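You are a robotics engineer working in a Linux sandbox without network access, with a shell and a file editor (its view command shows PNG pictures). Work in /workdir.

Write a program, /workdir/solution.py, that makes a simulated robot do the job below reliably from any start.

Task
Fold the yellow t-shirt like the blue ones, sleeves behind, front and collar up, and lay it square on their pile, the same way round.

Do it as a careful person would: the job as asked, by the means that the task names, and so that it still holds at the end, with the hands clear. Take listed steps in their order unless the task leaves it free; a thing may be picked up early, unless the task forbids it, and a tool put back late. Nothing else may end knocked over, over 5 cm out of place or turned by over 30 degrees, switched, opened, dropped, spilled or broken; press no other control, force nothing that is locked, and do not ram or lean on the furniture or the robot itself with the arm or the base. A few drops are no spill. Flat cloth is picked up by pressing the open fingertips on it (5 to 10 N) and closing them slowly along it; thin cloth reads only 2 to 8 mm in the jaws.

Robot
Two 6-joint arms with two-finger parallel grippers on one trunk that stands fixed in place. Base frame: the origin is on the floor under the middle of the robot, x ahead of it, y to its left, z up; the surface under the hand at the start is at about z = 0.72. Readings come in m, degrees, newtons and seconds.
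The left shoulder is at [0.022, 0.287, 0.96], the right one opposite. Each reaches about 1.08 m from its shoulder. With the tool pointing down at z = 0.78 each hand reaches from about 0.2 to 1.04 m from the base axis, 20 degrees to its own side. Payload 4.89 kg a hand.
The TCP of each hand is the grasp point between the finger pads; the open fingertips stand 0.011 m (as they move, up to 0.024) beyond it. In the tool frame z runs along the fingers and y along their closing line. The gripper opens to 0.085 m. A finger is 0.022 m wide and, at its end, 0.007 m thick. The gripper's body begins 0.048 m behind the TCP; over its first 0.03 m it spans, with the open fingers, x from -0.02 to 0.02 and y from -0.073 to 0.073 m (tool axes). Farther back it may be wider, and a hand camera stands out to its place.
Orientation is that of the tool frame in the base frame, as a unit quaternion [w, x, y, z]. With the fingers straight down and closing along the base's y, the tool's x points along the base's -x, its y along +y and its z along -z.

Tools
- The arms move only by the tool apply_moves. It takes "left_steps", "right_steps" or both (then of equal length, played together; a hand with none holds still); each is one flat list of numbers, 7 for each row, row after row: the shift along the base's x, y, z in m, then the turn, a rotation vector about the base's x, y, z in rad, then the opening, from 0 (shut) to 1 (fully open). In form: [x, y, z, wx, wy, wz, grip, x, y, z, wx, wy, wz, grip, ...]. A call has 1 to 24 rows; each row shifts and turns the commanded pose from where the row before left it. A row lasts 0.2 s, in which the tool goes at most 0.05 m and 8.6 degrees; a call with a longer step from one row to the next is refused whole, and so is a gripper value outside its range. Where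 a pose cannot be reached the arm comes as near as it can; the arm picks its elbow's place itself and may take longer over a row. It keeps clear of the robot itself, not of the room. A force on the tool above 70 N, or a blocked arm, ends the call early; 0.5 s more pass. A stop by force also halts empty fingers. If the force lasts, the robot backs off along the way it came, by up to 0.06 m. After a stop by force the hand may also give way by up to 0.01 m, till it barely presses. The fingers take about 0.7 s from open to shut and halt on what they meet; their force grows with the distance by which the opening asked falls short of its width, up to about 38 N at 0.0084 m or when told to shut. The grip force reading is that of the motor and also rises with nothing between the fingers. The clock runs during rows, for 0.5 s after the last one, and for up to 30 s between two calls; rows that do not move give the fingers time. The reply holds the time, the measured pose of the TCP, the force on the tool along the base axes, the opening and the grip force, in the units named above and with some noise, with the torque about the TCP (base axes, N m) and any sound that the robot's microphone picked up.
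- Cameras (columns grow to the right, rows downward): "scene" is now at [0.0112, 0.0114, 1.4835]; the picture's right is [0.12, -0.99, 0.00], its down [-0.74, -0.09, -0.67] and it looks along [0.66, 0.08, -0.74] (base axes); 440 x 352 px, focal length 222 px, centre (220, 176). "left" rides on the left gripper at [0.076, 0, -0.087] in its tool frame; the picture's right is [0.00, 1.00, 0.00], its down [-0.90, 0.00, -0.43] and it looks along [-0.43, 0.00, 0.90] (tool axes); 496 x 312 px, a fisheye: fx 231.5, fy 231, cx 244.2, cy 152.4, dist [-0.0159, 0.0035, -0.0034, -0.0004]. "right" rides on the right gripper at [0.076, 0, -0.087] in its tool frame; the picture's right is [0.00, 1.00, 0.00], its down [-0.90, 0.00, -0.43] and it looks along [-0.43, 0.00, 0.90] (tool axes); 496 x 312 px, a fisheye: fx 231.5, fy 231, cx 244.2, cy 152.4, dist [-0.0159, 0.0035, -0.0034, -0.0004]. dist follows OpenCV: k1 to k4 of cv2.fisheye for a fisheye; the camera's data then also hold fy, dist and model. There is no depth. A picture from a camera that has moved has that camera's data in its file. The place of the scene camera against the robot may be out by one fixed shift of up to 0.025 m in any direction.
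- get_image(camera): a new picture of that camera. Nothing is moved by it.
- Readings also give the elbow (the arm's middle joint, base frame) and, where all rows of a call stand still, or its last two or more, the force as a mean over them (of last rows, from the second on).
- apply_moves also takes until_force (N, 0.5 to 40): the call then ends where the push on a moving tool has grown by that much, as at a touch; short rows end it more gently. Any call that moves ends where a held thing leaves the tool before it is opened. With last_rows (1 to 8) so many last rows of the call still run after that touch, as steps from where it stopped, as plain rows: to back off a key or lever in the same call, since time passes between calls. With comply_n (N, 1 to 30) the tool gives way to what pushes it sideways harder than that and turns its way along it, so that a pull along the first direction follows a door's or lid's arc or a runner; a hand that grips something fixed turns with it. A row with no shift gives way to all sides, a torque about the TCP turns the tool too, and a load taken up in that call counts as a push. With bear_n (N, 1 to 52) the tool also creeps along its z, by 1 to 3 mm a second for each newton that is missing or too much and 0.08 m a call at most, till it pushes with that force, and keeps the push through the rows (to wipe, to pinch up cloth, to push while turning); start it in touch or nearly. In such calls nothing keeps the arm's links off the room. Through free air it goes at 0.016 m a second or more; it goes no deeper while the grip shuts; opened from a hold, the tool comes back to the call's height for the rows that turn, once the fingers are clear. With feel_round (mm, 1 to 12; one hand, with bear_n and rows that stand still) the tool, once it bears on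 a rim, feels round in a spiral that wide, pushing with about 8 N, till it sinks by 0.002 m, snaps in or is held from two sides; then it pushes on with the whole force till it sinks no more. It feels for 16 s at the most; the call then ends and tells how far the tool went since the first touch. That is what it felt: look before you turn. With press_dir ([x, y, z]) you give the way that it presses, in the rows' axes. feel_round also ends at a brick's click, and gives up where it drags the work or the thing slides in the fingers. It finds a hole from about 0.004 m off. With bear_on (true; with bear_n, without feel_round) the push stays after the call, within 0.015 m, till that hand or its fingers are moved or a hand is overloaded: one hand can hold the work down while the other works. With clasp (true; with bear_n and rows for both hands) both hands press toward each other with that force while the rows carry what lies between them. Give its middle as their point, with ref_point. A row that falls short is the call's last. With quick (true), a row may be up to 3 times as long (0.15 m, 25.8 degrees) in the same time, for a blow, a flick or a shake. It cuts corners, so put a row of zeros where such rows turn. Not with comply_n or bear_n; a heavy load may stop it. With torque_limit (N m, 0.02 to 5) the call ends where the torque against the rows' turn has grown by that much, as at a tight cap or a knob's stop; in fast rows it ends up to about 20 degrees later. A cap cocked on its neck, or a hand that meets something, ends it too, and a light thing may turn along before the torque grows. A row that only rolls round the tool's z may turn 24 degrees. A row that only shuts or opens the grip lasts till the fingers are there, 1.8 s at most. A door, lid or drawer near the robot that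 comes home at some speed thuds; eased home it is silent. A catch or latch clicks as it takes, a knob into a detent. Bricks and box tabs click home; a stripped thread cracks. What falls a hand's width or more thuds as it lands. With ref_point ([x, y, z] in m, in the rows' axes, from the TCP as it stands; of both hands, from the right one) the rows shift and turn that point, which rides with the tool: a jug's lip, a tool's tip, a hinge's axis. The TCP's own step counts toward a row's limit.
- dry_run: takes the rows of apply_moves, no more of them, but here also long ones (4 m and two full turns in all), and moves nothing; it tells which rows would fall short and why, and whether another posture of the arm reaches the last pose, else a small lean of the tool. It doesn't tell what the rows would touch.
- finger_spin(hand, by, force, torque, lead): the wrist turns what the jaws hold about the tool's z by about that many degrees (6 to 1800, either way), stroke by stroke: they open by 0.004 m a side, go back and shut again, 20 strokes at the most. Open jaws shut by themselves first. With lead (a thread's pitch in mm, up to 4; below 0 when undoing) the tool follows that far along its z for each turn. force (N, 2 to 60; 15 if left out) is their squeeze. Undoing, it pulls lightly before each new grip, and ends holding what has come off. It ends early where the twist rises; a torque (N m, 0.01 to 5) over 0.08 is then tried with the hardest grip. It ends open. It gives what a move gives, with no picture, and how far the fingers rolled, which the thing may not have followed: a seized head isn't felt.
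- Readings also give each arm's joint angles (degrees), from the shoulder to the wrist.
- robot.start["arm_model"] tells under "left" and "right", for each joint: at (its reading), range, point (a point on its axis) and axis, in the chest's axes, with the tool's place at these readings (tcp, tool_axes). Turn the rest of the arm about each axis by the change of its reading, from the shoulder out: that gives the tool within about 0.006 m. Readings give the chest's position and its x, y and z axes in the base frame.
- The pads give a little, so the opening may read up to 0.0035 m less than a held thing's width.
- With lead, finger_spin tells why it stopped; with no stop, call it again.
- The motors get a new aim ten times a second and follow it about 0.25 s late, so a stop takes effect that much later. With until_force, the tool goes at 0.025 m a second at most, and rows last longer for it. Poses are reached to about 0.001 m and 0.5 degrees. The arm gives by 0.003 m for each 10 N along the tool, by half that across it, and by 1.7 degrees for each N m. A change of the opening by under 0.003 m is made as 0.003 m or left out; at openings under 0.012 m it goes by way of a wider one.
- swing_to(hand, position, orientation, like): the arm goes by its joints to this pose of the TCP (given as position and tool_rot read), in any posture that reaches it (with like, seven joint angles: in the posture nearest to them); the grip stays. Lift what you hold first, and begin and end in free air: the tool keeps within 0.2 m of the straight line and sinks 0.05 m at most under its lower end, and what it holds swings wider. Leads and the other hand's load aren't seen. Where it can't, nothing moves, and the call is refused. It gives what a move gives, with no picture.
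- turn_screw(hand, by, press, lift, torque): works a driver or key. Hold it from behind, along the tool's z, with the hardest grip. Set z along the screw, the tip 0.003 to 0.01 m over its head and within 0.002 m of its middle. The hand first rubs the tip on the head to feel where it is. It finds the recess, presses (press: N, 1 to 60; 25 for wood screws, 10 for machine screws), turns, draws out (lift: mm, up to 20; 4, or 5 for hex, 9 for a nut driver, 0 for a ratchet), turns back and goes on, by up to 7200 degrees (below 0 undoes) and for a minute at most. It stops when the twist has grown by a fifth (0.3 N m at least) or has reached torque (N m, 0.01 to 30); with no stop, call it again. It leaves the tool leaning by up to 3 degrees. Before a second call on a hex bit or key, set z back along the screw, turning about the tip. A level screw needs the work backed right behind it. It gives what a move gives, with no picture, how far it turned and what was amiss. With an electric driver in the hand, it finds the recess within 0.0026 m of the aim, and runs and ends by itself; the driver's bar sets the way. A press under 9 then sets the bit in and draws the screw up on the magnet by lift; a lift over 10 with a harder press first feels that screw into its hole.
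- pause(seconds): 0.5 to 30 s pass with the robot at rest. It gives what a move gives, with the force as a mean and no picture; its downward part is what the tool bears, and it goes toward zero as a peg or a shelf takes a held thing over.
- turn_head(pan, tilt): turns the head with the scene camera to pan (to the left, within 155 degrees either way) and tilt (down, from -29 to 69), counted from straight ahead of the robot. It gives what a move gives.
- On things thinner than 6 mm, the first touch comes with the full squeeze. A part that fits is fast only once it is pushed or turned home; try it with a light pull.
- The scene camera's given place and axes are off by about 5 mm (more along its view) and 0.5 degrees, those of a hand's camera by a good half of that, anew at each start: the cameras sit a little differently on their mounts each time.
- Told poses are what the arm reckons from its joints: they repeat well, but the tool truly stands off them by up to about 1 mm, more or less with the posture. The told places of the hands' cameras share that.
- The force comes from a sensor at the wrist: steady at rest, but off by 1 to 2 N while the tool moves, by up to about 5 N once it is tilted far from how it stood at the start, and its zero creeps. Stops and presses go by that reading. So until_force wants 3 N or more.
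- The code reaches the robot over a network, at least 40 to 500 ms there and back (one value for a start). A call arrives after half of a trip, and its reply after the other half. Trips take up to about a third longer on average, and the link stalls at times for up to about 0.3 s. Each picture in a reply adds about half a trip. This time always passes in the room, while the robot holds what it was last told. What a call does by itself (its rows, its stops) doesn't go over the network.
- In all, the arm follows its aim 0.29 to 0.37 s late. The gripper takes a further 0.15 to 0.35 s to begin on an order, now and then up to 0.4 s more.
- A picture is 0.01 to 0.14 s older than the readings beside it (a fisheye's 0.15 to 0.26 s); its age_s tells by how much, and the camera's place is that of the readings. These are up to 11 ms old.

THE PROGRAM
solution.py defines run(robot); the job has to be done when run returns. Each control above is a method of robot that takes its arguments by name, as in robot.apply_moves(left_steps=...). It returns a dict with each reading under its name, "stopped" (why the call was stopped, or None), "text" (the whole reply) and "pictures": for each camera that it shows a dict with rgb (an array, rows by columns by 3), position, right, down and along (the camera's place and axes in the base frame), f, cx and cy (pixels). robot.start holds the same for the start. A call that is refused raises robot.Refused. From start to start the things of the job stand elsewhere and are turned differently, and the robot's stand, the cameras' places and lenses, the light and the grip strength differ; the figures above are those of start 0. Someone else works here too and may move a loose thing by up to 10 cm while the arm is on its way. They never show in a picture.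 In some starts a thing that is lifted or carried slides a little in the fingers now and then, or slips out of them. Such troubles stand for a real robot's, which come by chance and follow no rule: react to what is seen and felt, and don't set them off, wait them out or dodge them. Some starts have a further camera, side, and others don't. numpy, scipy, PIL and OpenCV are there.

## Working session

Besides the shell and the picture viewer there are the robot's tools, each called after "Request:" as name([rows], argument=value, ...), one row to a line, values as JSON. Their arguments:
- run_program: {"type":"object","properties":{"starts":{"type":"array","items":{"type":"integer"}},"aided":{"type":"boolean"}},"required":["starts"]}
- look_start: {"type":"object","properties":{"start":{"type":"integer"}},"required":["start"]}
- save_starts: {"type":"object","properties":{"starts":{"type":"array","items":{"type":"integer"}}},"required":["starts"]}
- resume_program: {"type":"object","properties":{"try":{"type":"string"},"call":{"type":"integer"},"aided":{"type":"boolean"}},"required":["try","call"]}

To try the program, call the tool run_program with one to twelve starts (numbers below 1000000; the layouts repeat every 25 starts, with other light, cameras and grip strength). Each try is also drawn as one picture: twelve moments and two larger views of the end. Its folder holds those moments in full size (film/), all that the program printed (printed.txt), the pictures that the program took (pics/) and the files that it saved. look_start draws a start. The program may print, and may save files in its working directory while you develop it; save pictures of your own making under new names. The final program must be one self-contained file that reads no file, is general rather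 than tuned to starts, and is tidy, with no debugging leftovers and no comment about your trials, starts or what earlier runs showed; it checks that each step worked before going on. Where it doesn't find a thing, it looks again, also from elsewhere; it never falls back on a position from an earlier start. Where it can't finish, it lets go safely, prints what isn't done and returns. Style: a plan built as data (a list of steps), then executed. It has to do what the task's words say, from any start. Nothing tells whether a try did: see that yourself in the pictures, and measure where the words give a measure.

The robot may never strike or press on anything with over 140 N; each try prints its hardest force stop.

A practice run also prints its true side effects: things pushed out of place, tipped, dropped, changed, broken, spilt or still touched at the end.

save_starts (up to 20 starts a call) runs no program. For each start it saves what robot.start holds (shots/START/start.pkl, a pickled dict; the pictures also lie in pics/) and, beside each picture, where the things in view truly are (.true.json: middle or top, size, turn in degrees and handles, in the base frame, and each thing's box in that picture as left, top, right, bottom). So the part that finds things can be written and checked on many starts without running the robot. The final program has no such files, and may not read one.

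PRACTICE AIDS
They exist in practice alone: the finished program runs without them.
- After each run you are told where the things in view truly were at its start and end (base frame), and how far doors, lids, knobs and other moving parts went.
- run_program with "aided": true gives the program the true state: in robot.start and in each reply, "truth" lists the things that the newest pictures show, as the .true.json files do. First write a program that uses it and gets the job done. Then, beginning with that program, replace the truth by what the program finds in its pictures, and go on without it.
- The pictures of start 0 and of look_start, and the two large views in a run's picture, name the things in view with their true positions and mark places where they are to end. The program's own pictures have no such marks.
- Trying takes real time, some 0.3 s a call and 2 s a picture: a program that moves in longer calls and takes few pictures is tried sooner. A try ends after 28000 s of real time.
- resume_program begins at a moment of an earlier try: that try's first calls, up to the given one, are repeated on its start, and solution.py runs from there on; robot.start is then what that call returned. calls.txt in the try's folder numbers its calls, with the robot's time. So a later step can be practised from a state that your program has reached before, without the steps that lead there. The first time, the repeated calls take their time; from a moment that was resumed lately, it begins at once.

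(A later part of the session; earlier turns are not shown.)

View /workdir/pics/a.png

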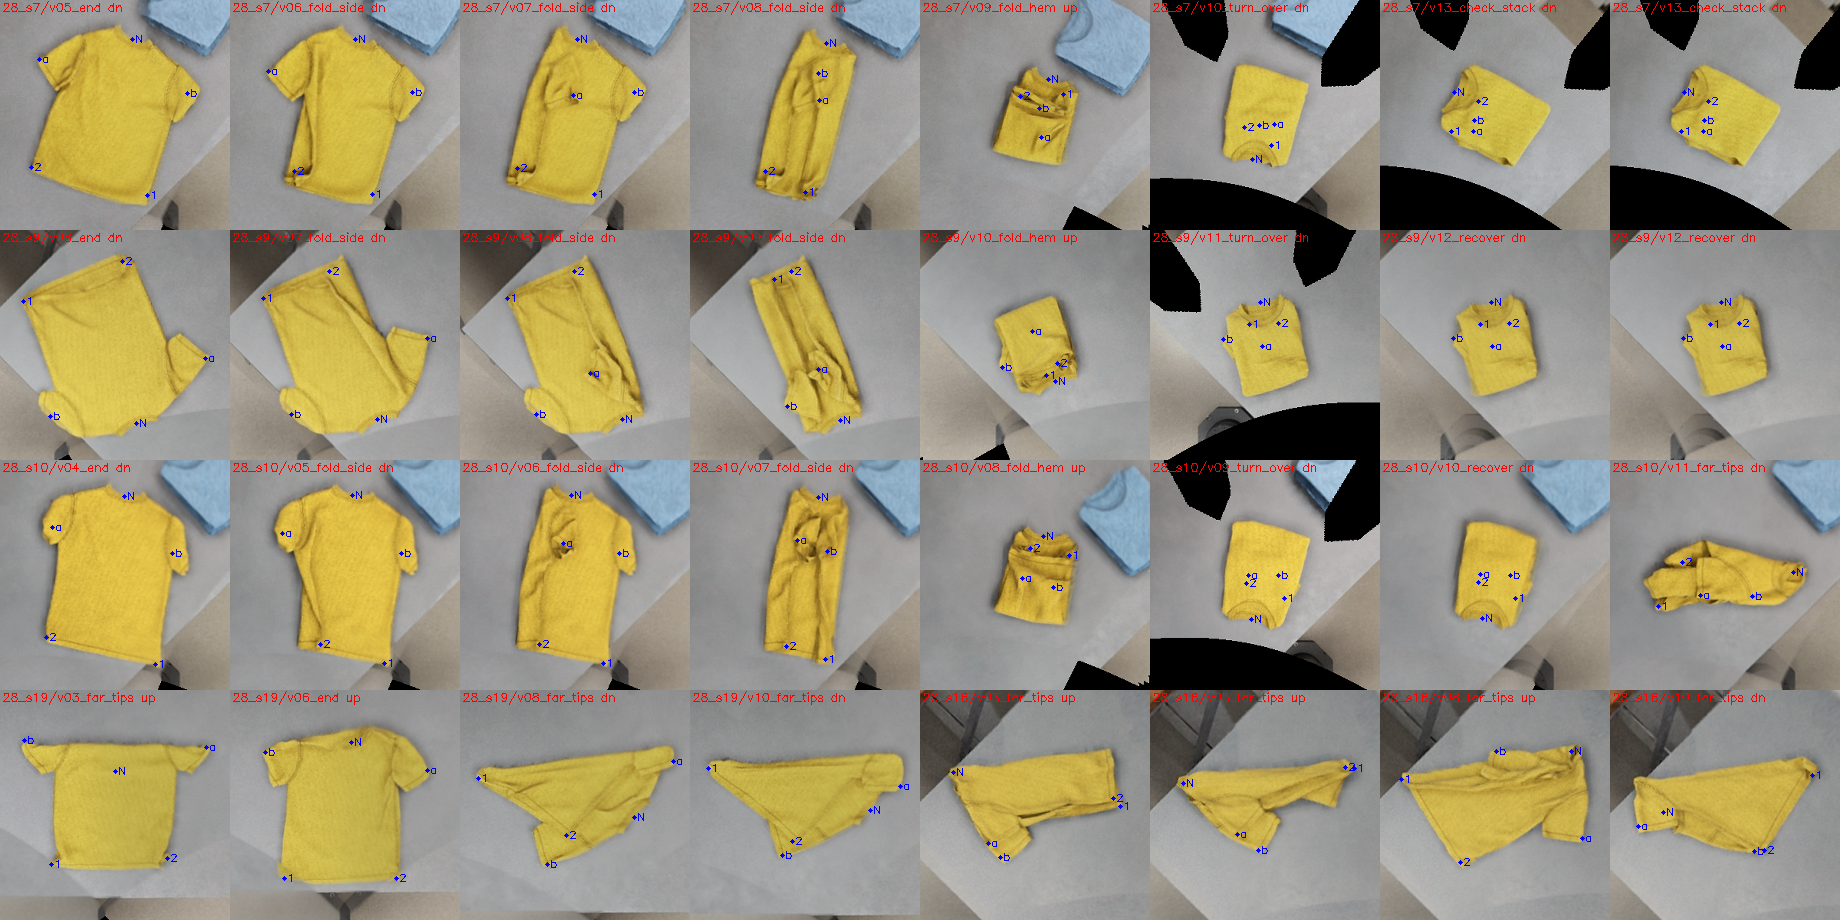

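```bash
cd /workdir && wc -l src/*.py && cat src/a_core.py
```

```text
  542 src/a_core.py
  159 src/b_room.py
  154 src/c_sheet.py
  375 src/d_skills.py
  185 src/e_plans.py
  344 src/f_job.py
   23 src/z_run.py
 1782 total
"""Fold the yellow t-shirt like the blue ones and lay it square on their pile.

The shirt is drawn out of its heap, laid flat face down, folded (sides, then hem), turned over,
lined up beside the pile and drawn onto it by a corner. Lengths are in metres, angles in radians.
"""
from contextlib import suppress
from dataclasses import dataclass, replace
from functools import lru_cache
from typing import Callable

import cv2
import numpy as np
from scipy import ndimage
from scipy.spatial.transform import Rotation

HANDS = ("left", "right")
SIDE = {"left": 1.0, "right": -1.0}
OTHER = {"left": "right", "right": "left"}
TABLE_Z = 0.72
FULL_OPEN = 0.085


class Setback(Exception):
    """A step did not have the effect that it was meant to have."""


# ---------------------------------------------------------------- plane geometry

def norm(v):
    return np.sqrt((np.asarray(v) ** 2).sum(-1))


def unit(v):
    return np.asarray(v, float) / np.maximum(norm(v), 1e-9)[..., None]


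def dot(a, b):
    return (a * b).sum(-1)


def heading(angle):
    return np.stack([np.cos(angle), np.sin(angle)], -1)


def bearing(v):
    return np.arctan2(v[..., 1], v[..., 0])


def left_of(v):
    return np.stack([-v[..., 1], v[..., 0]], -1)


def wrap(angle, period=2 * np.pi):
    return (angle + period / 2) % period - period / 2


def over(value, limit):
    return np.maximum(value - limit, 0)


def at(xy, height):
    """Points so high over the table."""
    xy = np.asarray(xy, float)
    return np.concatenate([xy, np.broadcast_to(TABLE_Z + np.asarray(height)[..., None], xy[..., :1].shape)], -1)


@dataclass
class Frame:
    """Places on a shirt: x runs to the left of `ahead`, which points to the collar, and y runs against it."""
    origin: np.ndarray
    ahead: np.ndarray

    def place(self, x, y):
        return self.origin + np.asarray(x)[..., None] * left_of(self.ahead) - np.asarray(y)[..., None] * self.ahead

    def local(self, xy):
        return dot(xy - self.origin, left_of(self.ahead)), dot(self.origin - xy, self.ahead)


@dataclass
class Box(Frame):
    """A folded shirt, with the origin in its middle."""
    width: float
    length: float
    height: float = 0.0

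    def distance(self, xy):
        """How far points lie outside the box; negative inside."""
        x, y = self.local(xy)
        a, b = np.abs(x) - self.width / 2, np.abs(y) - self.length / 2
        return np.hypot(over(a, 0), over(b, 0)) + np.minimum(np.maximum(a, b), 0)

    def fold_corner(self, side):
        return self.place(side * self.width / 2, self.length / 2)


# ---------------------------------------------------------------- kinematics

SHUT_TIPS = 0.0248
UPPER_ARM, FOREARM, WRIST_SIDE, WRIST_OUT, HAND_LENGTH = 0.425, 0.392, 0.134, 0.0997, 0.2422 + SHUT_TIPS
BASE = {hand: np.array([0.06, 0.42 * SIDE[hand], 0.96]) for hand in HANDS}
LONGEST, SHORTEST = UPPER_ARM + FOREARM - 0.022, 0.20
ROLL_RANGE = 2.8
POINTING_DOWN = Rotation.from_quat([0, 1, 0, 0])
UPRIGHT = np.zeros(2)
SPLAYS, ARM_GAP = (0.0, 0.12, 0.24, 0.36), 0.018
SPLAY_PAIRS = sorted(({"left": a, "right": b} for a in SPLAYS for b in SPLAYS), key=lambda pair: norm([*pair.values()]))
LEANS = np.radians(np.concatenate([np.arange(0, 60, 0.75), -np.arange(0.75, 30, 0.75)]))


@dataclass
class Pose:
    """`position` is where the fingertips meet when shut. At yaw 0 the hand's camera looks ahead;
    `tilt` is the level vector that the fingers lean towards."""
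    position: np.ndarray
    yaw: float
    tilt: np.ndarray
    opening: float

    def rotation(self):
        lean = Rotation.from_rotvec([self.tilt[1], -self.tilt[0], 0])
        return lean * Rotation.from_rotvec([0, 0, self.yaw]) * POINTING_DOWN

    def towards(self, other, share):
        return Pose(*(a + share * (b - a) for a, b in zip(vars(self).values(), vars(other).values())))


def finger_axis(tilt):
    angle = norm(tilt)[..., None]
    return np.concatenate([np.sin(angle) * unit(tilt), -np.cos(angle)], -1)


def tips_short(opening):
    """How far open fingertips stay behind the place where they meet; the fingers swing on an arc."""
    return 0.057 * (0.997 - np.sqrt(1 - (opening / 0.114 - 0.087) ** 2))


def radius(hand, xy):
    return norm(xy[..., :2] - BASE[hand][:2])


def outward(hand, xy):
    return unit(xy[..., :2] - BASE[hand][:2])


def arm_plane(hand, wrist):
    """The level axes along and across the plane in which the arm bends."""
    swing = SIDE[hand] * np.arcsin(np.minimum(WRIST_SIDE / radius(hand, wrist), 1.0))
    along = heading(bearing(outward(hand, wrist)) + swing)
    return at(along, -TABLE_Z), at(left_of(along), -TABLE_Z)


def strain(hand, position, tilt):
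    """By how much the arm is too short or too long for these poses."""
    axis = finger_axis(tilt)
    wrist = position - HAND_LENGTH * axis
    along, across = arm_plane(hand, wrist)
    end = wrist - WRIST_OUT * unit(np.cross(axis, across)) - BASE[hand]
    length = np.hypot(dot(end, along), end[..., 2])
    return over(length, LONGEST) + over(SHORTEST, length)


@lru_cache(None)
def lean_table(centimetres):
    radii = np.arange(0.16, 1.25, 0.01)
    points = at(BASE["left"][:2] + np.outer(radii, [1, 0]), centimetres / 100)
    fits = strain("left", points[:, None], np.outer(LEANS, [1, 0])) == 0
    return radii, np.where(fits.any(-1), LEANS[fits.argmax(-1)], 2.0)


def lean_needed(hand, xy, height=0.0):
    """The least lean of the fingers, away from the arm's base, that reaches these points; 2 if none does."""
    return np.interp(radius(hand, xy), *lean_table(round(height * 100)))


def effort(hand, xy, height=0.0):
    """How awkward it is for the hand to work at these points."""
    lean = np.abs(lean_needed(hand, xy, height))
    return lean + 20 * over(lean, 0.55 + height) + 20 * over(0.39, radius(hand, xy))


def pair_effort(spots, height=0.0):
    """How awkward it is for both hands to work at once; the farther out, the less their line may be askew."""
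    line, middle = spots["left"] - spots["right"], (spots["left"] + spots["right"]) / 2
    skew = np.abs(wrap(bearing(line) - bearing(outward("right", middle) - outward("left", middle))))
    reach = np.maximum(radius("left", middle), radius("right", middle)) + 0.15 * height
    limit = np.interp(reach, [0.72, 0.86, 1.0], [1.6, 1.0, 0.55]) + 3 * np.minimum(norm(line) - 0.135, 0.13)
    return sum(effort(hand, spots[hand], height) for hand in HANDS) + 0.1 * skew + 5 * over(skew, limit)


def mid_yaw(hand, xy):
    return bearing(outward(hand, xy)) + SIDE[hand] * 0.2


def easy_yaw(hand, xy, closing, turn=0.0):
    """The yaw that closes the fingers along a direction, with the camera away from the other arm
    and room in the wrist for a coming turn."""
    liked = mid_yaw(hand, xy) + SIDE[hand] * min(0.7, over(ROLL_RANGE - np.pi / 2, abs(turn) / 2)) - turn / 2
    return liked + wrap(bearing(closing) + np.pi / 2 - liked, np.pi)


def within_reach(hand, pose):
    """The nearest pose that the arm can take: leaning more, or rolled less."""
    tilts = pose.tilt + LEANS[:, None] * outward(hand, pose.position)
    middle = mid_yaw(hand, pose.position)
    return replace(pose, tilt=tilts[strain(hand, pose.position, tilts).argmin()],
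                   yaw=np.clip(pose.yaw, middle - ROLL_RANGE, middle + ROLL_RANGE))


def arm_links(hand, position, axis):
    """The arm up to the gripper as (end, end, radius) capsules, with the elbow up."""
    base, up = BASE[hand], np.array([0.0, 0.0, 1.0])
    wrist = position - HAND_LENGTH * axis
    along, across = arm_plane(hand, wrist)
    inward = -SIDE[hand] * across
    corner = wrist - WRIST_OUT * unit(np.cross(axis, across))
    forearm_end = corner - WRIST_SIDE * inward
    x, z = dot(forearm_end - base, along)[..., None], forearm_end[..., 2:] - base[2]
    span = np.hypot(x, z)
    rise = np.arctan2(z, x) + np.arccos(np.minimum(1, (UPPER_ARM ** 2 + span ** 2 - FOREARM ** 2) / (2 * UPPER_ARM * span)))
    elbow = base + UPPER_ARM * (np.cos(rise) * along + np.sin(rise) * up)
    return [(base - 0.17 * up, base, 0.08), (base, base + 0.15 * inward, 0.08),
            (base + 0.138 * inward, elbow + 0.138 * inward, 0.065), (elbow + 0.14 * inward, elbow, 0.08),
            (elbow, forearm_end, 0.055), (forearm_end, corner, 0.06), (corner, wrist, 0.06),
            (wrist - 0.02 * axis, position - 0.115 * axis, 0.055)]


def arm_outline(reading, hand):
    """The whole arm, with its gripper and camera, as capsules."""
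    w, x, y, z = reading[hand + "_tool_rot"]
    ex, ey, ez = Rotation.from_quat([x, y, z, w]).as_matrix().T
    tcp, gap = np.array(reading[hand + "_position"]), reading[hand + "_opening"] / 2 + 0.005
    return arm_links(hand, tcp + SHUT_TIPS * ez, ez) + [
        (tcp - 0.07 * ez - 0.045 * ey, tcp - 0.07 * ez + 0.045 * ey, 0.04),
        (tcp - 0.1 * ez, tcp - 0.095 * ez + 0.076 * ex, 0.03),
        *((tcp - 0.05 * ez + side * ey, tcp + 0.012 * ez + side * ey, 0.018) for side in (-gap, gap))]


def arm_gap(positions, tilts):
    """The air between the two arms; both arguments map the hands to arrays of poses."""
    beads, sizes = [], []
    for hand in HANDS:
        position, axis = positions[hand], finger_axis(tilts[hand])
        parts = arm_links(hand, position, axis)[2:] + [(position - 0.115 * axis, position - 0.075 * axis, 0.075)]
        counts = (7, 3, 7, 3, 3, 3, 2)
        beads.append(np.stack([a + share * (b - a) for (a, b, _), count in zip(parts, counts)
                               for share in np.linspace(0, 1, count)], -2).astype(np.float32))
        sizes = np.repeat([part[2] for part in parts], counts)
    return (norm(beads[0][..., None, :] - beads[1][..., None, :, :]) - sizes[:, None] - sizes).min((-1, -2))


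def gap_along(track):
    """The air between the arms for each pair of poses in these lists."""
    return arm_gap(*({hand: np.array([getattr(pose, field) for pose in track[hand]]) for hand in HANDS}
                     for field in ("position", "tilt")))


def splay_way(hand, spots):
    """The way to lean the fingers that takes the wrist away from the other arm."""
    across = left_of(unit(sum(outward(either, spots[hand] + (spots[OTHER[hand]] - spots[hand]) / 2) for either in HANDS)))
    return unit(unit(spots[OTHER[hand]] - spots[hand]) - SIDE[hand] * across)


def splay_needed(spots, height):
    """How far the hands must lean away from each other to work at these spots; 1 if they cannot."""
    splay = np.ones(spots["left"].shape[:-1])
    for trial in SPLAYS:
        undecided = splay == 1
        xy = {hand: spots[hand][undecided] for hand in HANDS}
        tilts = {}
        for hand in HANDS:
            tilt, out = trial * splay_way(hand, xy), outward(hand, xy[hand])
            lean = np.minimum(lean_needed(hand, xy[hand], height), 1.0)
            tilts[hand] = tilt + (over(lean, dot(tilt, out)) * (lean > 0))[..., None] * out
        splay[undecided] = np.where(arm_gap({hand: at(xy[hand], height) for hand in HANDS}, tilts) > ARM_GAP, trial, 1)
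    return splay


def splayed(hand, pose, splay, spots):
    return within_reach(hand, replace(pose, tilt=pose.tilt + splay * splay_way(hand, spots)))


def kept_apart(track):
    """These poses of both hands, leaning away from each other as much as the arms need."""
    spots = [{hand: pose.position[:2] for hand, pose in zip(track, poses)} for poses in zip(*track.values())]
    leaned = {(hand, splay): [splayed(hand, pose, splay, pair) for pose, pair in zip(track[hand], spots)]
              for hand in HANDS for splay in SPLAYS}
    return max(({hand: leaned[hand, splays[hand]] for hand in HANDS} for splays in SPLAY_PAIRS),
               key=lambda option: min(gap_along(option).min(), ARM_GAP))


# ---------------------------------------------------------------- motion

FREE_STEP = 0.085


class Arms:
    """Moves the two hands through waypoints and keeps the newest readings.

    A waypoint maps hands to the Pose fields that change; "step" in it sets the length of its rows."""

    def __init__(self, robot):
        self.robot, self.reading = robot, robot.start
        self.pose = {}
        for hand in HANDS:
            width = self.reading[hand + "_opening"]
            self.pose[hand] = self.measured(hand, 0.0 if width < 0.015 else min(width, FULL_OPEN))

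    def rotation(self, hand):
        w, x, y, z = self.reading[hand + "_tool_rot"]
        return Rotation.from_quat([x, y, z, w])

    def position(self, hand):
        return self.reading[hand + "_position"] + self.rotation(hand).apply([0, 0, SHUT_TIPS])

    def measured(self, hand, opening):
        axis = self.rotation(hand).apply([0, 0, 1])
        pose = Pose(self.position(hand), 0.0, unit(axis[:2]) * np.arccos(np.clip(-axis[2], -1, 1)), opening)
        yaw, middle = -(pose.rotation().inv() * self.rotation(hand)).as_rotvec()[2], mid_yaw(hand, pose.position)
        return replace(pose, yaw=middle + wrap(yaw - middle))

    def holds(self, hand):
        return self.pose[hand].opening == 0 and self.reading[hand + "_opening"] > 0.0008

    def track(self, waypoints, step):
        """The poses of both hands, row by row, and the last ones as they were asked for."""
        track, now = {hand: [] for hand in HANDS}, self.pose
        for point in waypoints:
            goal = {hand: replace(now[hand], **point.get(hand, {})) for hand in HANDS}
            count = 1
            for hand in HANDS:
                a, b = within_reach(hand, now[hand]), within_reach(hand, goal[hand])
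                turn = np.hypot(b.yaw - a.yaw, norm(b.tilt - a.tilt)) / (0.28 if step > 0.05 else 0.13)
                count = max(count, int(np.ceil(max(norm(b.position - a.position) / point.get("step", step), turn))))
            for hand in HANDS:
                track[hand] += [within_reach(hand, now[hand].towards(goal[hand], (i + 1) / count)) for i in range(count)]
            now = goal
        return track, now

    def move(self, *waypoints, step=0.045, **options):
        track, goal = self.track(waypoints, step)
        hands = [hand for hand in HANDS if any(hand in point for point in waypoints)]
        try:
            stopped = self.play({hand: track[hand] for hand in hands}, step > 0.05, options)
        except self.robot.Refused as refusal:
            stopped, options = str(refusal), {}
        lost = []
        for hand in hands:
            if norm(self.position(hand) - goal[hand].position) < 0.012:
                self.pose[hand] = replace(goal[hand], position=self.position(hand)) if stopped else goal[hand]
            else:
                self.pose[hand] = self.measured(hand, goal[hand].opening if "until_force" in options else
                                                min(self.reading[hand + "_opening"], FULL_OPEN))
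                lost.append(hand)
        if lost and not (stopped and "until_force" in options):
            raise Setback(f"the {lost[0]} hand did not get where it was sent")
        return stopped

    def play(self, track, quick, options):
        longest, widest = (0.14, 0.42) if quick else (0.049, 0.147)
        last = {hand: (np.array(self.reading[hand + "_position"]), self.rotation(hand)) for hand in track}
        rows = {hand: [] for hand in track}
        for poses in zip(*track.values()):
            steps = {}
            for hand, pose in zip(track, poses):
                tcp, rotation = pose.position - SHUT_TIPS * finger_axis(pose.tilt), pose.rotation()
                steps[hand] = (tcp - last[hand][0], (rotation * last[hand][1].inv()).as_rotvec(), pose.opening)
                last[hand] = (tcp, rotation)
            parts = max(int(max(norm(s) / longest, norm(t) / widest)) + 1 for s, t, _ in steps.values())
            for hand, (shift, turn, opening) in steps.items():
                rows[hand] += [[*shift / parts, *turn / parts, np.clip(opening / FULL_OPEN, 0, 1)]] * parts
        if quick:
            options = dict(options, quick=True)
        for first in range(0, len(next(iter(rows.values()))), 24):
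            steps = {hand + "_steps": [float(v) for row in rows[hand][first:first + 24] for v in row] for hand in rows}
            self.reading = self.robot.apply_moves(**steps, **options)
            if self.reading["stopped"]:
                break
        return self.reading["stopped"]

    def swing(self, now, goals):
        """Waypoints to these poses on arcs round the arms' bases."""
        def between(hand, share):
            a, b = now[hand].position, goals[hand].position
            angle = (1 - share) * bearing(outward(hand, a)) + share * bearing(outward(hand, b))
            pose = now[hand].towards(goals[hand], share)
            pose.position[:2] = BASE[hand][:2] + ((1 - share) * radius(hand, a) + share * radius(hand, b)) * heading(angle)
            return vars(pose)
        count = 1 + int(max(norm(outward(hand, now[hand].position) - outward(hand, pose.position))
                            for hand, pose in goals.items()) / 0.6)
        return [{hand: between(hand, (i + 1) / count) for hand in goals} for i in range(count)]

    def travel(self, goals, before=(), after=()):
        """Take the hands through the air to these poses, by a route on which the arms do not meet."""
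        now = self.track(before, FREE_STEP)[1]
        aside = {hand: resting_pose(hand, goals.get(hand, now[hand]).position) for hand in HANDS}
        routes = [[goals], *([{hand: goals[hand]} for hand in order if hand in goals] for order in (HANDS, HANDS[::-1])),
                  *([{hand: aside[hand]}, {**now, **goals}] for hand in goals), [aside, {**now, **goals}]]
        tried = []
        for route in routes:
            waypoints, poses = list(before), now
            for stage in route:
                waypoints += self.swing(poses, stage)
                poses = {**poses, **stage}
            gaps = gap_along(self.track(waypoints, FREE_STEP)[0])
            tried.append((gaps.min(), waypoints))
            if gaps.min() >= min(0.015, gaps[0], gaps[-1]) - 0.002:
                break
        self.move(*max(tried, key=lambda trial: trial[0])[1], *after, step=FREE_STEP)


def resting_pose(hand, work):
    """A pose high up on the hand's own side of the place of work."""
    way = SIDE[hand] * max(SIDE[hand] * bearing(outward(hand, work)) + 0.7, 0.0)
    return Pose(at(BASE[hand][:2] + 0.48 * heading(way), 0.34), way, UPRIGHT, FULL_OPEN)


# ---------------------------------------------------------------- cameras

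OWN_FINGERS = np.array([(25, 312), (60, 228), (108, 226), (130, 188), (165, 179), (176, 212), (160, 275),
                        (328, 275), (311, 212), (322, 179), (358, 188), (380, 226), (428, 228), (465, 312)])


def project(picture, points):
    """Pixel columns and rows of points given in the base frame."""
    d = points - np.asarray(picture["position"])
    x, y, z = (d @ np.asarray(picture[axis]) for axis in ("right", "down", "along"))
    if picture.get("model") == "fisheye":
        off = np.hypot(x, y) + 1e-9
        angle = np.arctan2(off, z)
        scale = angle * np.polyval([*picture["dist"][::-1], 1.0], np.minimum(angle, 1.4) ** 2) / off
    else:
        scale = 1 / np.maximum(z, 1e-3)
    return picture["cx"] + picture["f"] * x * scale, picture["cy"] + picture.get("fy", picture["f"]) * y * scale


def rays(picture, u, v):
    """Unit directions in the base frame through these pixels."""
    x, y = (u - picture["cx"]) / picture["f"], (v - picture["cy"]) / picture.get("fy", picture["f"])
    z = np.ones_like(x)
    if picture.get("model") == "fisheye":
        off = np.hypot(x, y) + 1e-9
        z = off / np.tan(off / np.polyval([*picture["dist"][::-1], 1.0], off ** 2))
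    return unit(np.stack([x, y, z], -1) @ np.array([picture["right"], picture["down"], picture["along"]]))


def unobstructed(picture, camera, reading):
    """The pixels that show the room rather than the robot or the lens's rim."""
    height, width = picture["rgb"].shape[:2]
    u, v = np.meshgrid(np.arange(1.5, width, 4), np.arange(1.5, height, 4))
    sight = rays(picture, u, v)
    parts = [part for hand in HANDS for part in arm_outline(reading, hand)[:5 if hand == camera else None]]
    parts += [(np.array([x, -0.55, 0.78]), np.array([x, 0.55, 0.78]), 0.05) for x in (0.02, 0.1, 0.17)]
    clear = np.ones(u.shape, bool)
    for a, b, size in parts:
        beads = a - picture["position"] + np.linspace(0, 1, 2 + int(2 * norm(b - a) / size))[:, None] * (b - a)
        clear &= (sight @ beads.T < np.sqrt(np.maximum(norm(beads) ** 2 - size ** 2, 1e-4))).all(-1)
    if camera in HANDS:
        clear &= np.hypot(u - picture["cx"], v - picture["cy"]) < 242
    clear = cv2.resize(clear.astype(np.uint8), (width, height), interpolation=cv2.INTER_NEAREST)
    if camera in HANDS:
        cv2.fillPoly(clear, [OWN_FINGERS], 0)
    return cv2.erode(clear, np.ones((5, 5), np.uint8), borderValue=0)


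@dataclass
class Grid:
    """A square map of the table's plane; its rows run against `ahead`, its columns to the right of it."""
    centre: np.ndarray
    half: float
    cell: float
    ahead: tuple = (1.0, 0.0)

    def __post_init__(self):
        self.size = int(round(2 * self.half / self.cell))
        self.axes = np.stack([-left_of(np.asarray(self.ahead)), -np.asarray(self.ahead)])
        self.xy = self.place(np.stack(np.meshgrid(np.arange(self.size), np.arange(self.size)), -1))

    def place(self, pixels):
        return self.centre[:2] + (pixels - (self.size - 1) / 2) * self.cell @ self.axes

    def pixel(self, xy):
        return (xy - self.centre[:2]) @ self.axes.T / self.cell + (self.size - 1) / 2

    def sample(self, image, xy):
        pixels = self.pixel(np.asarray(xy))
        return ndimage.map_coordinates(image, [pixels[..., 1].ravel(), pixels[..., 0].ravel()], output=float,
                                       order=1, mode="nearest").reshape(pixels.shape[:-1])


class View:
    """A picture, and which part of it the robot leaves free."""

    def __init__(self, picture, camera, reading):
        self.picture, self.camera = picture, camera
        self.clear = unobstructed(picture, camera, reading)

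    def flattened(self, grid, height):
        """The picture as seen from straight above, for things at this height: colours and validity."""
        u, v = (a.astype(np.float32) for a in project(self.picture, at(grid.xy, height)))
        return (cv2.remap(self.picture["rgb"], u, v, cv2.INTER_CUBIC).astype(np.float32),
                cv2.remap(self.clear, u, v, cv2.INTER_NEAREST) > 0)

    def sharpness(self, xy):
        """Pixels per metre of table, along the worse direction."""
        eye = np.asarray(self.picture["position"])
        height = eye[2] - TABLE_Z
        return self.picture["f"] * height / (norm(xy - eye[:2]) ** 2 + height ** 2)


def yellowness(rgb):
    r, g, b = np.moveaxis(rgb.astype(np.float32), -1, 0)
    return 2 * (np.minimum(r, g) - b) / (r + g + 20) * (g > 0.66 * r) * (g < 1.2 * r)


def blueness(rgb):
    r, _, b = np.moveaxis(rgb.astype(np.float32), -1, 0)
    return 2 * (b - r) / (r + b + 20)


def largest_blob(mask):
    count, labels, stats, _ = cv2.connectedComponentsWithStats(mask.astype(np.uint8))
    return labels == 1 + stats[1:, cv2.CC_STAT_AREA].argmax() if count > 1 else np.zeros(mask.shape, bool)


def opened(mask, cells):
    disc = cv2.getStructuringElement(cv2.MORPH_ELLIPSE, (cells, cells))
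    return cv2.morphologyEx(mask.astype(np.uint8), cv2.MORPH_OPEN, disc) > 0


def blurred(image, cells):
    return cv2.GaussianBlur(image.astype(np.float32), (0, 0), cells)


def dark_lines(rgb, inside):
    """Seams and creases on a map, as complex numbers: their strength, and twice the bearing of their normal."""
    shade = np.log(over(rgb[..., :2].sum(-1), 0) + 10)
    shade = blurred(shade * inside, 1.3) / (blurred(inside, 1.3) + 1e-4)
    uu, vv, uv = (cv2.Sobel(shade, cv2.CV_32F, du, dv) / 4 for du, dv in ((2, 0), (0, 2), (1, 1)))
    return (vv - uu + 2j * uv) * (uu + vv > 0) * ndimage.binary_erosion(inside)
```

```bash
cd /workdir && cat src/b_room.py src/c_sheet.py
```

```text
# ---------------------------------------------------------------- finding the table

@dataclass
class Table:
    """A rectangle: `inward` points away from the robot; the limits are along it and along its left."""
    inward: np.ndarray
    near: float
    far: float
    right: float
    left: float

    def margin(self, xy):
        """How far points lie inside the table's edge."""
        a, b = dot(xy, self.inward), dot(xy, left_of(self.inward))
        return np.minimum(np.minimum(a - self.near, self.far - a), np.minimum(b - self.right, self.left - b))


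def extra_blue(rgb, valid):
    """Blueness over that of the grey surroundings, which takes out the camera's colour cast."""
    blue = blueness(rgb)
    return (blue - np.median(blue[valid])) * valid if valid.any() else np.zeros_like(blue)


def find_yellow(views):
    """Where the largest yellow thing lies, roughly; None if there is none."""
    grid = Grid(np.array([0.55, 0.0]), 1.1, 0.008)
    votes, seen = np.zeros((2, grid.size, grid.size))
    for view in views:
        rgb, valid = view.flattened(grid, 0.02)
        votes += valid & (yellowness(rgb) > 0.4)
        seen += valid
    blob = largest_blob(opened((votes >= 0.6 * np.maximum(seen, 1)) & (norm(grid.xy) < 1.25), 3))
    return grid.xy[blob].mean(0) if blob.sum() * grid.cell ** 2 > 0.004 else None


def find_table(views, inside):
    """The table's edges are the straight lines round a point on it that all views put in the same place."""
    grid = Grid(inside, 1.2, 0.005)
    slopes = []
    for view in views:
        rgb, valid = view.flattened(grid, 0.0)
        things = opened((yellowness(rgb) > 0.4) | (extra_blue(rgb, valid & (norm(grid.xy - inside) < 0.4)) > 0.12), 3)
        things |= valid & (blueness(rgb) > np.median(blueness(rgb)[valid]) + 0.2) if valid.any() else False
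        valid = ndimage.binary_erosion(valid, iterations=4) & ~ndimage.binary_dilation(things, iterations=8)
        shade = np.log(cv2.GaussianBlur(rgb, (0, 0), 1.2) + 10)
        shade = shade + 3 * (shade - shade.mean(-1, keepdims=True))
        gradient = np.stack([cv2.Sobel(shade, cv2.CV_32F, 1, 0), cv2.Sobel(shade, cv2.CV_32F, 0, 1)], -1)
        gradient = gradient @ grid.axes.astype(np.float32)
        gradient /= np.sqrt((gradient ** 2).sum((2, 3), keepdims=True)) + 0.25
        slopes.append((gradient[..., 0] * valid[..., None], gradient[..., 1] * valid[..., None], valid.astype(np.float32)))

    def evidence(normal, offsets, spread):
        xy = inside + offsets[:, None, None] * normal + spread[:, None] * left_of(normal)
        u, v = np.moveaxis(grid.pixel(xy).astype(np.float32), -1, 0)
        total, weight = np.zeros(len(offsets)), np.full(len(offsets), 0.3 * len(spread))
        for layers in slopes:
            gx, gy, valid = (cv2.remap(layer, u, v, cv2.INTER_LINEAR) for layer in layers)
            count = valid.sum(1)
            total += np.sqrt(count * norm((gx * normal[0] + gy * normal[1]).sum(1)))
            weight += count
        return (total / weight) ** 2

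    def first_line(normal, spread):
        offsets = np.arange(0.2, 1.1, 0.005)
        strength = evidence(normal, offsets, spread)
        peaks = (strength == ndimage.maximum_filter1d(strength, 7)) & (strength > max(0.1, 0.55 * strength.max()))
        return offsets[peaks.argmax()] if peaks.any() else None

    offsets, spread = np.arange(0.05, 0.45, 0.005), np.arange(-0.6, 0.6, 0.01)
    angles = bearing(inside) + np.radians(np.arange(-50, 50, 0.7))
    strength = np.array([evidence(-heading(angle), offsets, spread) for angle in angles])
    i, j = np.unravel_index(strength.argmax(), strength.shape)
    if strength[i, j] < 0.1:
        return None
    inward, near = heading(angles[i]), offsets[j]
    depth = np.arange(0.02 - near, 0.6 - near, 0.01)
    far = first_line(inward, spread)
    left, right = first_line(left_of(inward), -depth), first_line(-left_of(inward), depth)
    a, b = inside @ inward, inside @ left_of(inward)
    return Table(inward, a - near, a + (far or 0.6 - near), b - (right or 0.55), b + (left or 0.55))


# ---------------------------------------------------------------- finding the pile

# What a folded shirt has beyond the straight edges of its top: its rounded sides and the points of its collar.
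ROUNDING, COLLAR_OVERHANG = 0.008, 0.013


def find_blue(views, table):
    """Where the largest blue thing on the table lies, roughly; None if there is none."""
    grid = Grid(np.array([0.55, 0.0]), 1.2, 0.008)
    on_table = table.margin(grid.xy) > 0.02
    votes, seen = np.zeros((2, grid.size, grid.size))
    for view in views:
        rgb, valid = view.flattened(grid, 0.03)
        votes += extra_blue(rgb, valid & on_table) > 0.15
        seen += valid
    blob = largest_blob(opened(votes >= 0.6 * np.maximum(seen, 1), 5))
    return grid.xy[blob].mean(0) if blob.sum() * grid.cell ** 2 > 0.008 else None


def fit_box(grid, mask, ahead):
    """The rectangle along the straight parts of a blob's four edges, facing about `ahead`."""
    points = grid.xy[mask]
    angle = np.radians(cv2.minAreaRect((points * 1000).astype(np.float32))[2])
    frame = Frame(points.mean(0), heading(bearing(ahead) + wrap(angle - bearing(ahead), np.pi / 2)))
    stations, steps = np.linspace(-0.065, 0.065, 14), np.arange(0, 0.3, 0.001)

    def edge(way):
        probes = frame.origin + stations[:, None, None] * left_of(way) + steps[:, None] * way
        return grid.sample(mask, probes).sum(1) * 0.001

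    def slant(reach):
        return np.median((reach[7:] - reach[:7]) / (stations[7] - stations[0]))

    def edges():
        return [edge(heading(bearing(frame.ahead) + quarter * np.pi / 2)) for quarter in range(4)]

    frame.ahead = heading(bearing(frame.ahead) - np.mean([slant(reach) for reach in edges()]))
    top, left, bottom, right = (np.median(reach) for reach in edges())
    return Box(frame.place((left - right) / 2, (bottom - top) / 2), frame.ahead, left + right, top + bottom)


def pile_height(views, centre):
    """The height at which two views of the pile's top agree best."""
    grid = Grid(centre, 0.17, 0.002)

    def agreement(height):
        (a, seen_a), (b, seen_b) = (view.flattened(grid, height) for view in views)
        a, b = (blurred(np.log(over(rgb[..., 0], 0) + 10), 1) for rgb in (a, b))
        both = ndimage.binary_erosion(seen_a & seen_b, iterations=8)
        a, b = (np.tanh(30 * (shade - blurred(shade, 3)))[both] for shade in (a, b))
        return a @ b / np.sqrt((a @ a) * (b @ b) + 1e-9)

    return max(np.arange(0.015, 0.1, 0.003), key=agreement)


def measure_pile(view, centre, height, table):
    """The top shirt of the pile, whose collar is its end with the most dark lines; None unless it is all in view."""
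    grid = Grid(centre, 0.26, 0.002)
    (rgb, valid), (foot, _) = view.flattened(grid, height), view.flattened(grid, 0.3 * height)
    bare = valid & (table.margin(grid.xy) > 0.02) & (norm(grid.xy - centre) > 0.16) & (yellowness(rgb) < 0.3)
    if bare.sum() < 500:
        return None
    blue, low_blue = (blurred(blueness(colours * 150 / np.median(rgb[bare], 0)), 1) for colours in (rgb, foot))
    level = max(0.5 * np.percentile(blue[norm(grid.xy - centre) < 0.1], 75), 0.08)
    mask = ndimage.binary_fill_holes(largest_blob(opened((blue > level) & (low_blue > level) & valid, 5)))
    if mask.sum() * grid.cell ** 2 < 0.02 or not valid[ndimage.binary_dilation(mask, iterations=2)].all():
        return None
    box = fit_box(grid, mask, table.inward)
    box = box if box.length > box.width else fit_box(grid, mask, left_of(box.ahead))
    x, y = np.meshgrid(np.linspace(-0.05, 0.05, 30), np.linspace(0.03, 0.085, 20))
    lines = np.abs(dark_lines(rgb, mask))
    ends = [grid.sample(lines, box.place(x, sign * y)).mean() for sign in (-1, 1)]
    ahead = box.ahead * np.sign(ends[0] - ends[1])
    return Box(box.origin + COLLAR_OVERHANG / 2 * ahead, ahead, box.width + ROUNDING,
               box.length + COLLAR_OVERHANG + ROUNDING / 4, height)


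# ---------------------------------------------------------------- the shirt as seen from above

class Sheet:
    """A map of the yellow shirt, put together from several views."""

    def __init__(self, views, centre, table, height=0.004):
        self.grid = grid = Grid(np.asarray(centre, float), 0.44, 0.002)
        margin = table.margin(grid.xy)
        self.rgb, self.lines, total = 0, 0, np.zeros(margin.shape)
        for view in views:
            rgb, valid = view.flattened(grid, height)
            yellow = yellowness(rgb)
            bare = valid & (margin > 0.02) & (yellow < 0.3)
            if bare.sum() > 500:
                fade = np.minimum(cv2.distanceTransform(valid.astype(np.uint8), cv2.DIST_L2, 3) / 8, 1)
                weight = fade ** 4 * (view.sharpness(grid.xy) / 400) ** 10
                rgb *= 150 / np.median(rgb[bare][::7], 0)
                self.rgb += weight[..., None] * rgb
                self.lines += weight * dark_lines(rgb, ndimage.binary_erosion(valid & (yellowness(rgb) > 0.4)))
                total += weight
        if not total.any():
            raise Setback("the table is not in sight")
        self.rgb, self.lines = self.rgb / (total[..., None] + 1e-30), self.lines / (total + 1e-30)
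        yellow = (blurred(yellowness(self.rgb), 0.8) > 0.42) & (margin > -0.04)
        self.mask = ndimage.binary_fill_holes(largest_blob(opened(yellow, 3)))
        self.points = grid.xy[self.mask]
        self.area = len(self.points) * grid.cell ** 2
        if self.area < 0.004:
            raise Setback("the yellow shirt is not in sight")
        self.centre = self.points.mean(0)
        contour = max(cv2.findContours(self.mask.astype(np.uint8), cv2.RETR_EXTERNAL, cv2.CHAIN_APPROX_NONE)[0], key=len)
        self.outline = grid.place(contour[:, 0].astype(float))
        unknown = ndimage.binary_dilation(total == 0, iterations=3, border_value=1)
        self.hidden = self.outline[grid.sample(unknown, self.outline) > 0]

    def inward(self, tip):
        """The direction from a point of the outline into the cloth."""
        return unit(self.points[norm(self.points - tip) < 0.04].mean(0) - tip)

    def cover(self, xy):
        """The share of these points that lie on the shirt."""
        return self.grid.sample(self.mask, xy).mean()

    def extent(self, start, way, breadth=0.006):
        """How far the shirt reaches from a point along a direction."""
        offsets = self.points - start
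        return np.max((offsets @ way)[np.abs(offsets @ left_of(way)) < breadth], initial=0.0)

    def creases(self, xy):
        """The share of these points that lie on a crease."""
        return (self.grid.sample(np.abs(self.lines), xy) > 0.014).mean()


# ---------------------------------------------------------------- recognising parts of the shirt

LENGTH, HALF_WIDTH, SHOULDER = 0.43, 0.159, (0.125, 0.041)
SLEEVE = np.array([(0.137, 0.045), (0.248, 0.108), (0.203, 0.188), (0.162, 0.176)])
CUFF, SIDE_END = (0.236, 0.13), (HALF_WIDTH, 0.395)
FRONT_NECK = np.array([(0, 0.074), (0.02, 0.07), (0.037, 0.058), (0.05, 0.038), (0.057, 0.016)])
WAIST = 0.31
NECK, HEM = np.array([0.0, 0.03]), np.array([0.0, LENGTH])


class Stroke:
    """A line of the shirt's pattern: a "seam", an "edge" with the cloth on its right, or a "rim", which is either."""

    def __init__(self, kind, weight, corners, side=1):
        corners = (np.array(corners) * [side, 1])[::side]
        run = np.concatenate([[0], np.cumsum(norm(np.diff(corners, axis=0)))])
        stations = np.linspace(0, run[-1], min(int(run[-1] / 0.009), 16) + 2)
        points = np.stack([np.interp(stations, run, values) for values in corners.T], -1)
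        self.kind, self.weight = kind, weight
        self.points, self.normals = (points[1:] + points[:-1]) / 2, unit(np.diff(points, axis=0)) @ [[0, -1], [1, 0]]


def both_sides(name, kind, weight, corners):
    return {(name, side): Stroke(kind, weight, corners, side) for side in (1, -1)}


def across(kind, weight, corners):
    return Stroke(kind, weight, [*((-x, y) for x, y in corners[:0:-1]), *corners])


COLLAR = {"collar": across("rim", 0.15, [(0, 0.012), (0.025, 0.009), (0.046, 0.001)]),
          "back neck": across("seam", 0.2, [(0, 0.025), (0.025, 0.021), (0.042, 0.013)]),
          "front neck": across("seam", 0.2, FRONT_NECK)}
YOKE = {**COLLAR,
        **both_sides("shoulder", "rim", 0.175, [(0.056, 0.006), (0.137, 0.045)]),
        **both_sides("armhole", "seam", 0.15, [(0.134, 0.052), (0.128, 0.08), (0.130, 0.11), (0.14, 0.145)])}
NECKLINE = {**COLLAR, **both_sides("shoulder", "rim", 0.125, [(0.054, 0.004), (0.08, 0.017)])}
FOLDED_NECKLINE = {**NECKLINE, **{("front neck", depth): across("seam", 0.05, FRONT_NECK * [1, depth]) for depth in (0.76, 0.88)}}
TAIL = {"hem": across("edge", 0.25, [(0, LENGTH), (-0.15, LENGTH)]),
        "stitch": across("seam", 0.3, [(0, LENGTH - 0.015), (0.15, LENGTH - 0.015)]),
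        **both_sides("flank", "edge", 0.225, [(HALF_WIDTH, LENGTH - 0.15), (HALF_WIDTH, LENGTH - 0.01)])}


@dataclass
class Match(Frame):
    """Where a pattern fits, how well, and how well each of its strokes does."""
    score: float
    strokes: dict


class Tracer:
    """Finds patterns among the edges and seams of a sheet."""
    TURNS, PAD = 24, 112

    def __init__(self, sheet):
        rows, columns = np.nonzero(sheet.mask)
        window = np.s_[max(rows.min() - 8, 0):rows.max() + 8, max(columns.min() - 8, 0):columns.max() + 8]
        self.grid, self.corner = sheet.grid, np.array([window[1].start, window[0].start]) - self.PAD
        soft, lines = blurred(sheet.mask[window], 2.0), sheet.lines[window].astype(np.complex64)
        slope = (cv2.Sobel(soft, cv2.CV_32F, 0, 1) + 1j * cv2.Sobel(soft, cv2.CV_32F, 1, 0)) / 1.55
        strength = np.abs(lines) + 1e-9
        edges, seams = [], []
        for turn in np.exp(-2j * np.pi * np.arange(self.TURNS) / self.TURNS).astype(np.complex64):
            edges.append(np.abs(slope) * over((slope * turn).real / (np.abs(slope) + 1e-9), 0) ** 8)
            along = (lines * turn * turn).real / strength
            seams.append(1.6 * blurred(np.minimum(strength / 0.011, 1) * along * along * along, 1.2))
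        self.maps = {kind: np.pad(np.minimum(layers, 1), ((0, 0), (self.PAD,) * 2, (self.PAD,) * 2))
                     for kind, layers in (("edge", edges), ("seam", seams), ("rim", np.maximum(edges, seams)))}

    def layout(self, stroke, pivot, angle):
        """The layer of the maps and the offset in cells for each point of a stroke, turned about a pivot."""
        frame = Frame(np.zeros(2), heading(angle))
        layers = np.round(bearing(frame.place(*stroke.normals.T)) / (2 * np.pi) * self.TURNS).astype(int) % self.TURNS
        return layers, frame.place(*(stroke.points - pivot).T) @ self.grid.axes.T / self.grid.cell

    def find(self, pattern, pivot, ahead=None, slack=0.35):
        """The best fit of a pattern, whose strokes may each give a little; with `ahead`, only of about that bearing."""
        angles = np.radians(np.arange(0, 360, 5)) if ahead is None else bearing(ahead) + np.arange(-slack, slack, 0.06)
        coarse = {kind: np.ascontiguousarray(maps[:, ::2, ::2]) for kind, maps in self.maps.items()}
        pad = self.PAD // 2
        height, width = np.array(coarse["edge"].shape[1:]) - 2 * pad
        fits = []
        for angle in angles:
            scores = {}
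            for name, stroke in pattern.items():
                layers, offsets = self.layout(stroke, pivot, angle)
                total = np.zeros((height, width), np.float32)
                for layer, (u, v) in zip(layers, np.round(offsets / 2).astype(int) + pad):
                    total += coarse[stroke.kind][layer, v:v + height, u:u + width]
                scores[name] = total / len(layers)
            rigid = sum(stroke.weight * scores[name] for name, stroke in pattern.items())
            scores = {name: cv2.dilate(score, None) for name, score in scores.items()}
            supple = sum(stroke.weight * scores[name] for name, stroke in pattern.items())
            v, u = np.unravel_index((supple + 0.5 * rigid).argmax(), rigid.shape)
            fits.append((supple[v, u] + 0.5 * rigid[v, u], supple[v, u], angle, np.array([u, v]),
                         {name: score[v, u] for name, score in scores.items()}))
        _, score, angle, cell, strokes = max(fits, key=lambda fit: fit[0])
        spot = Frame(self.grid.place(2.0 * (cell + pad) + self.corner), heading(angle))
        return Match(spot.place(*-pivot), spot.ahead, score, strokes)
```

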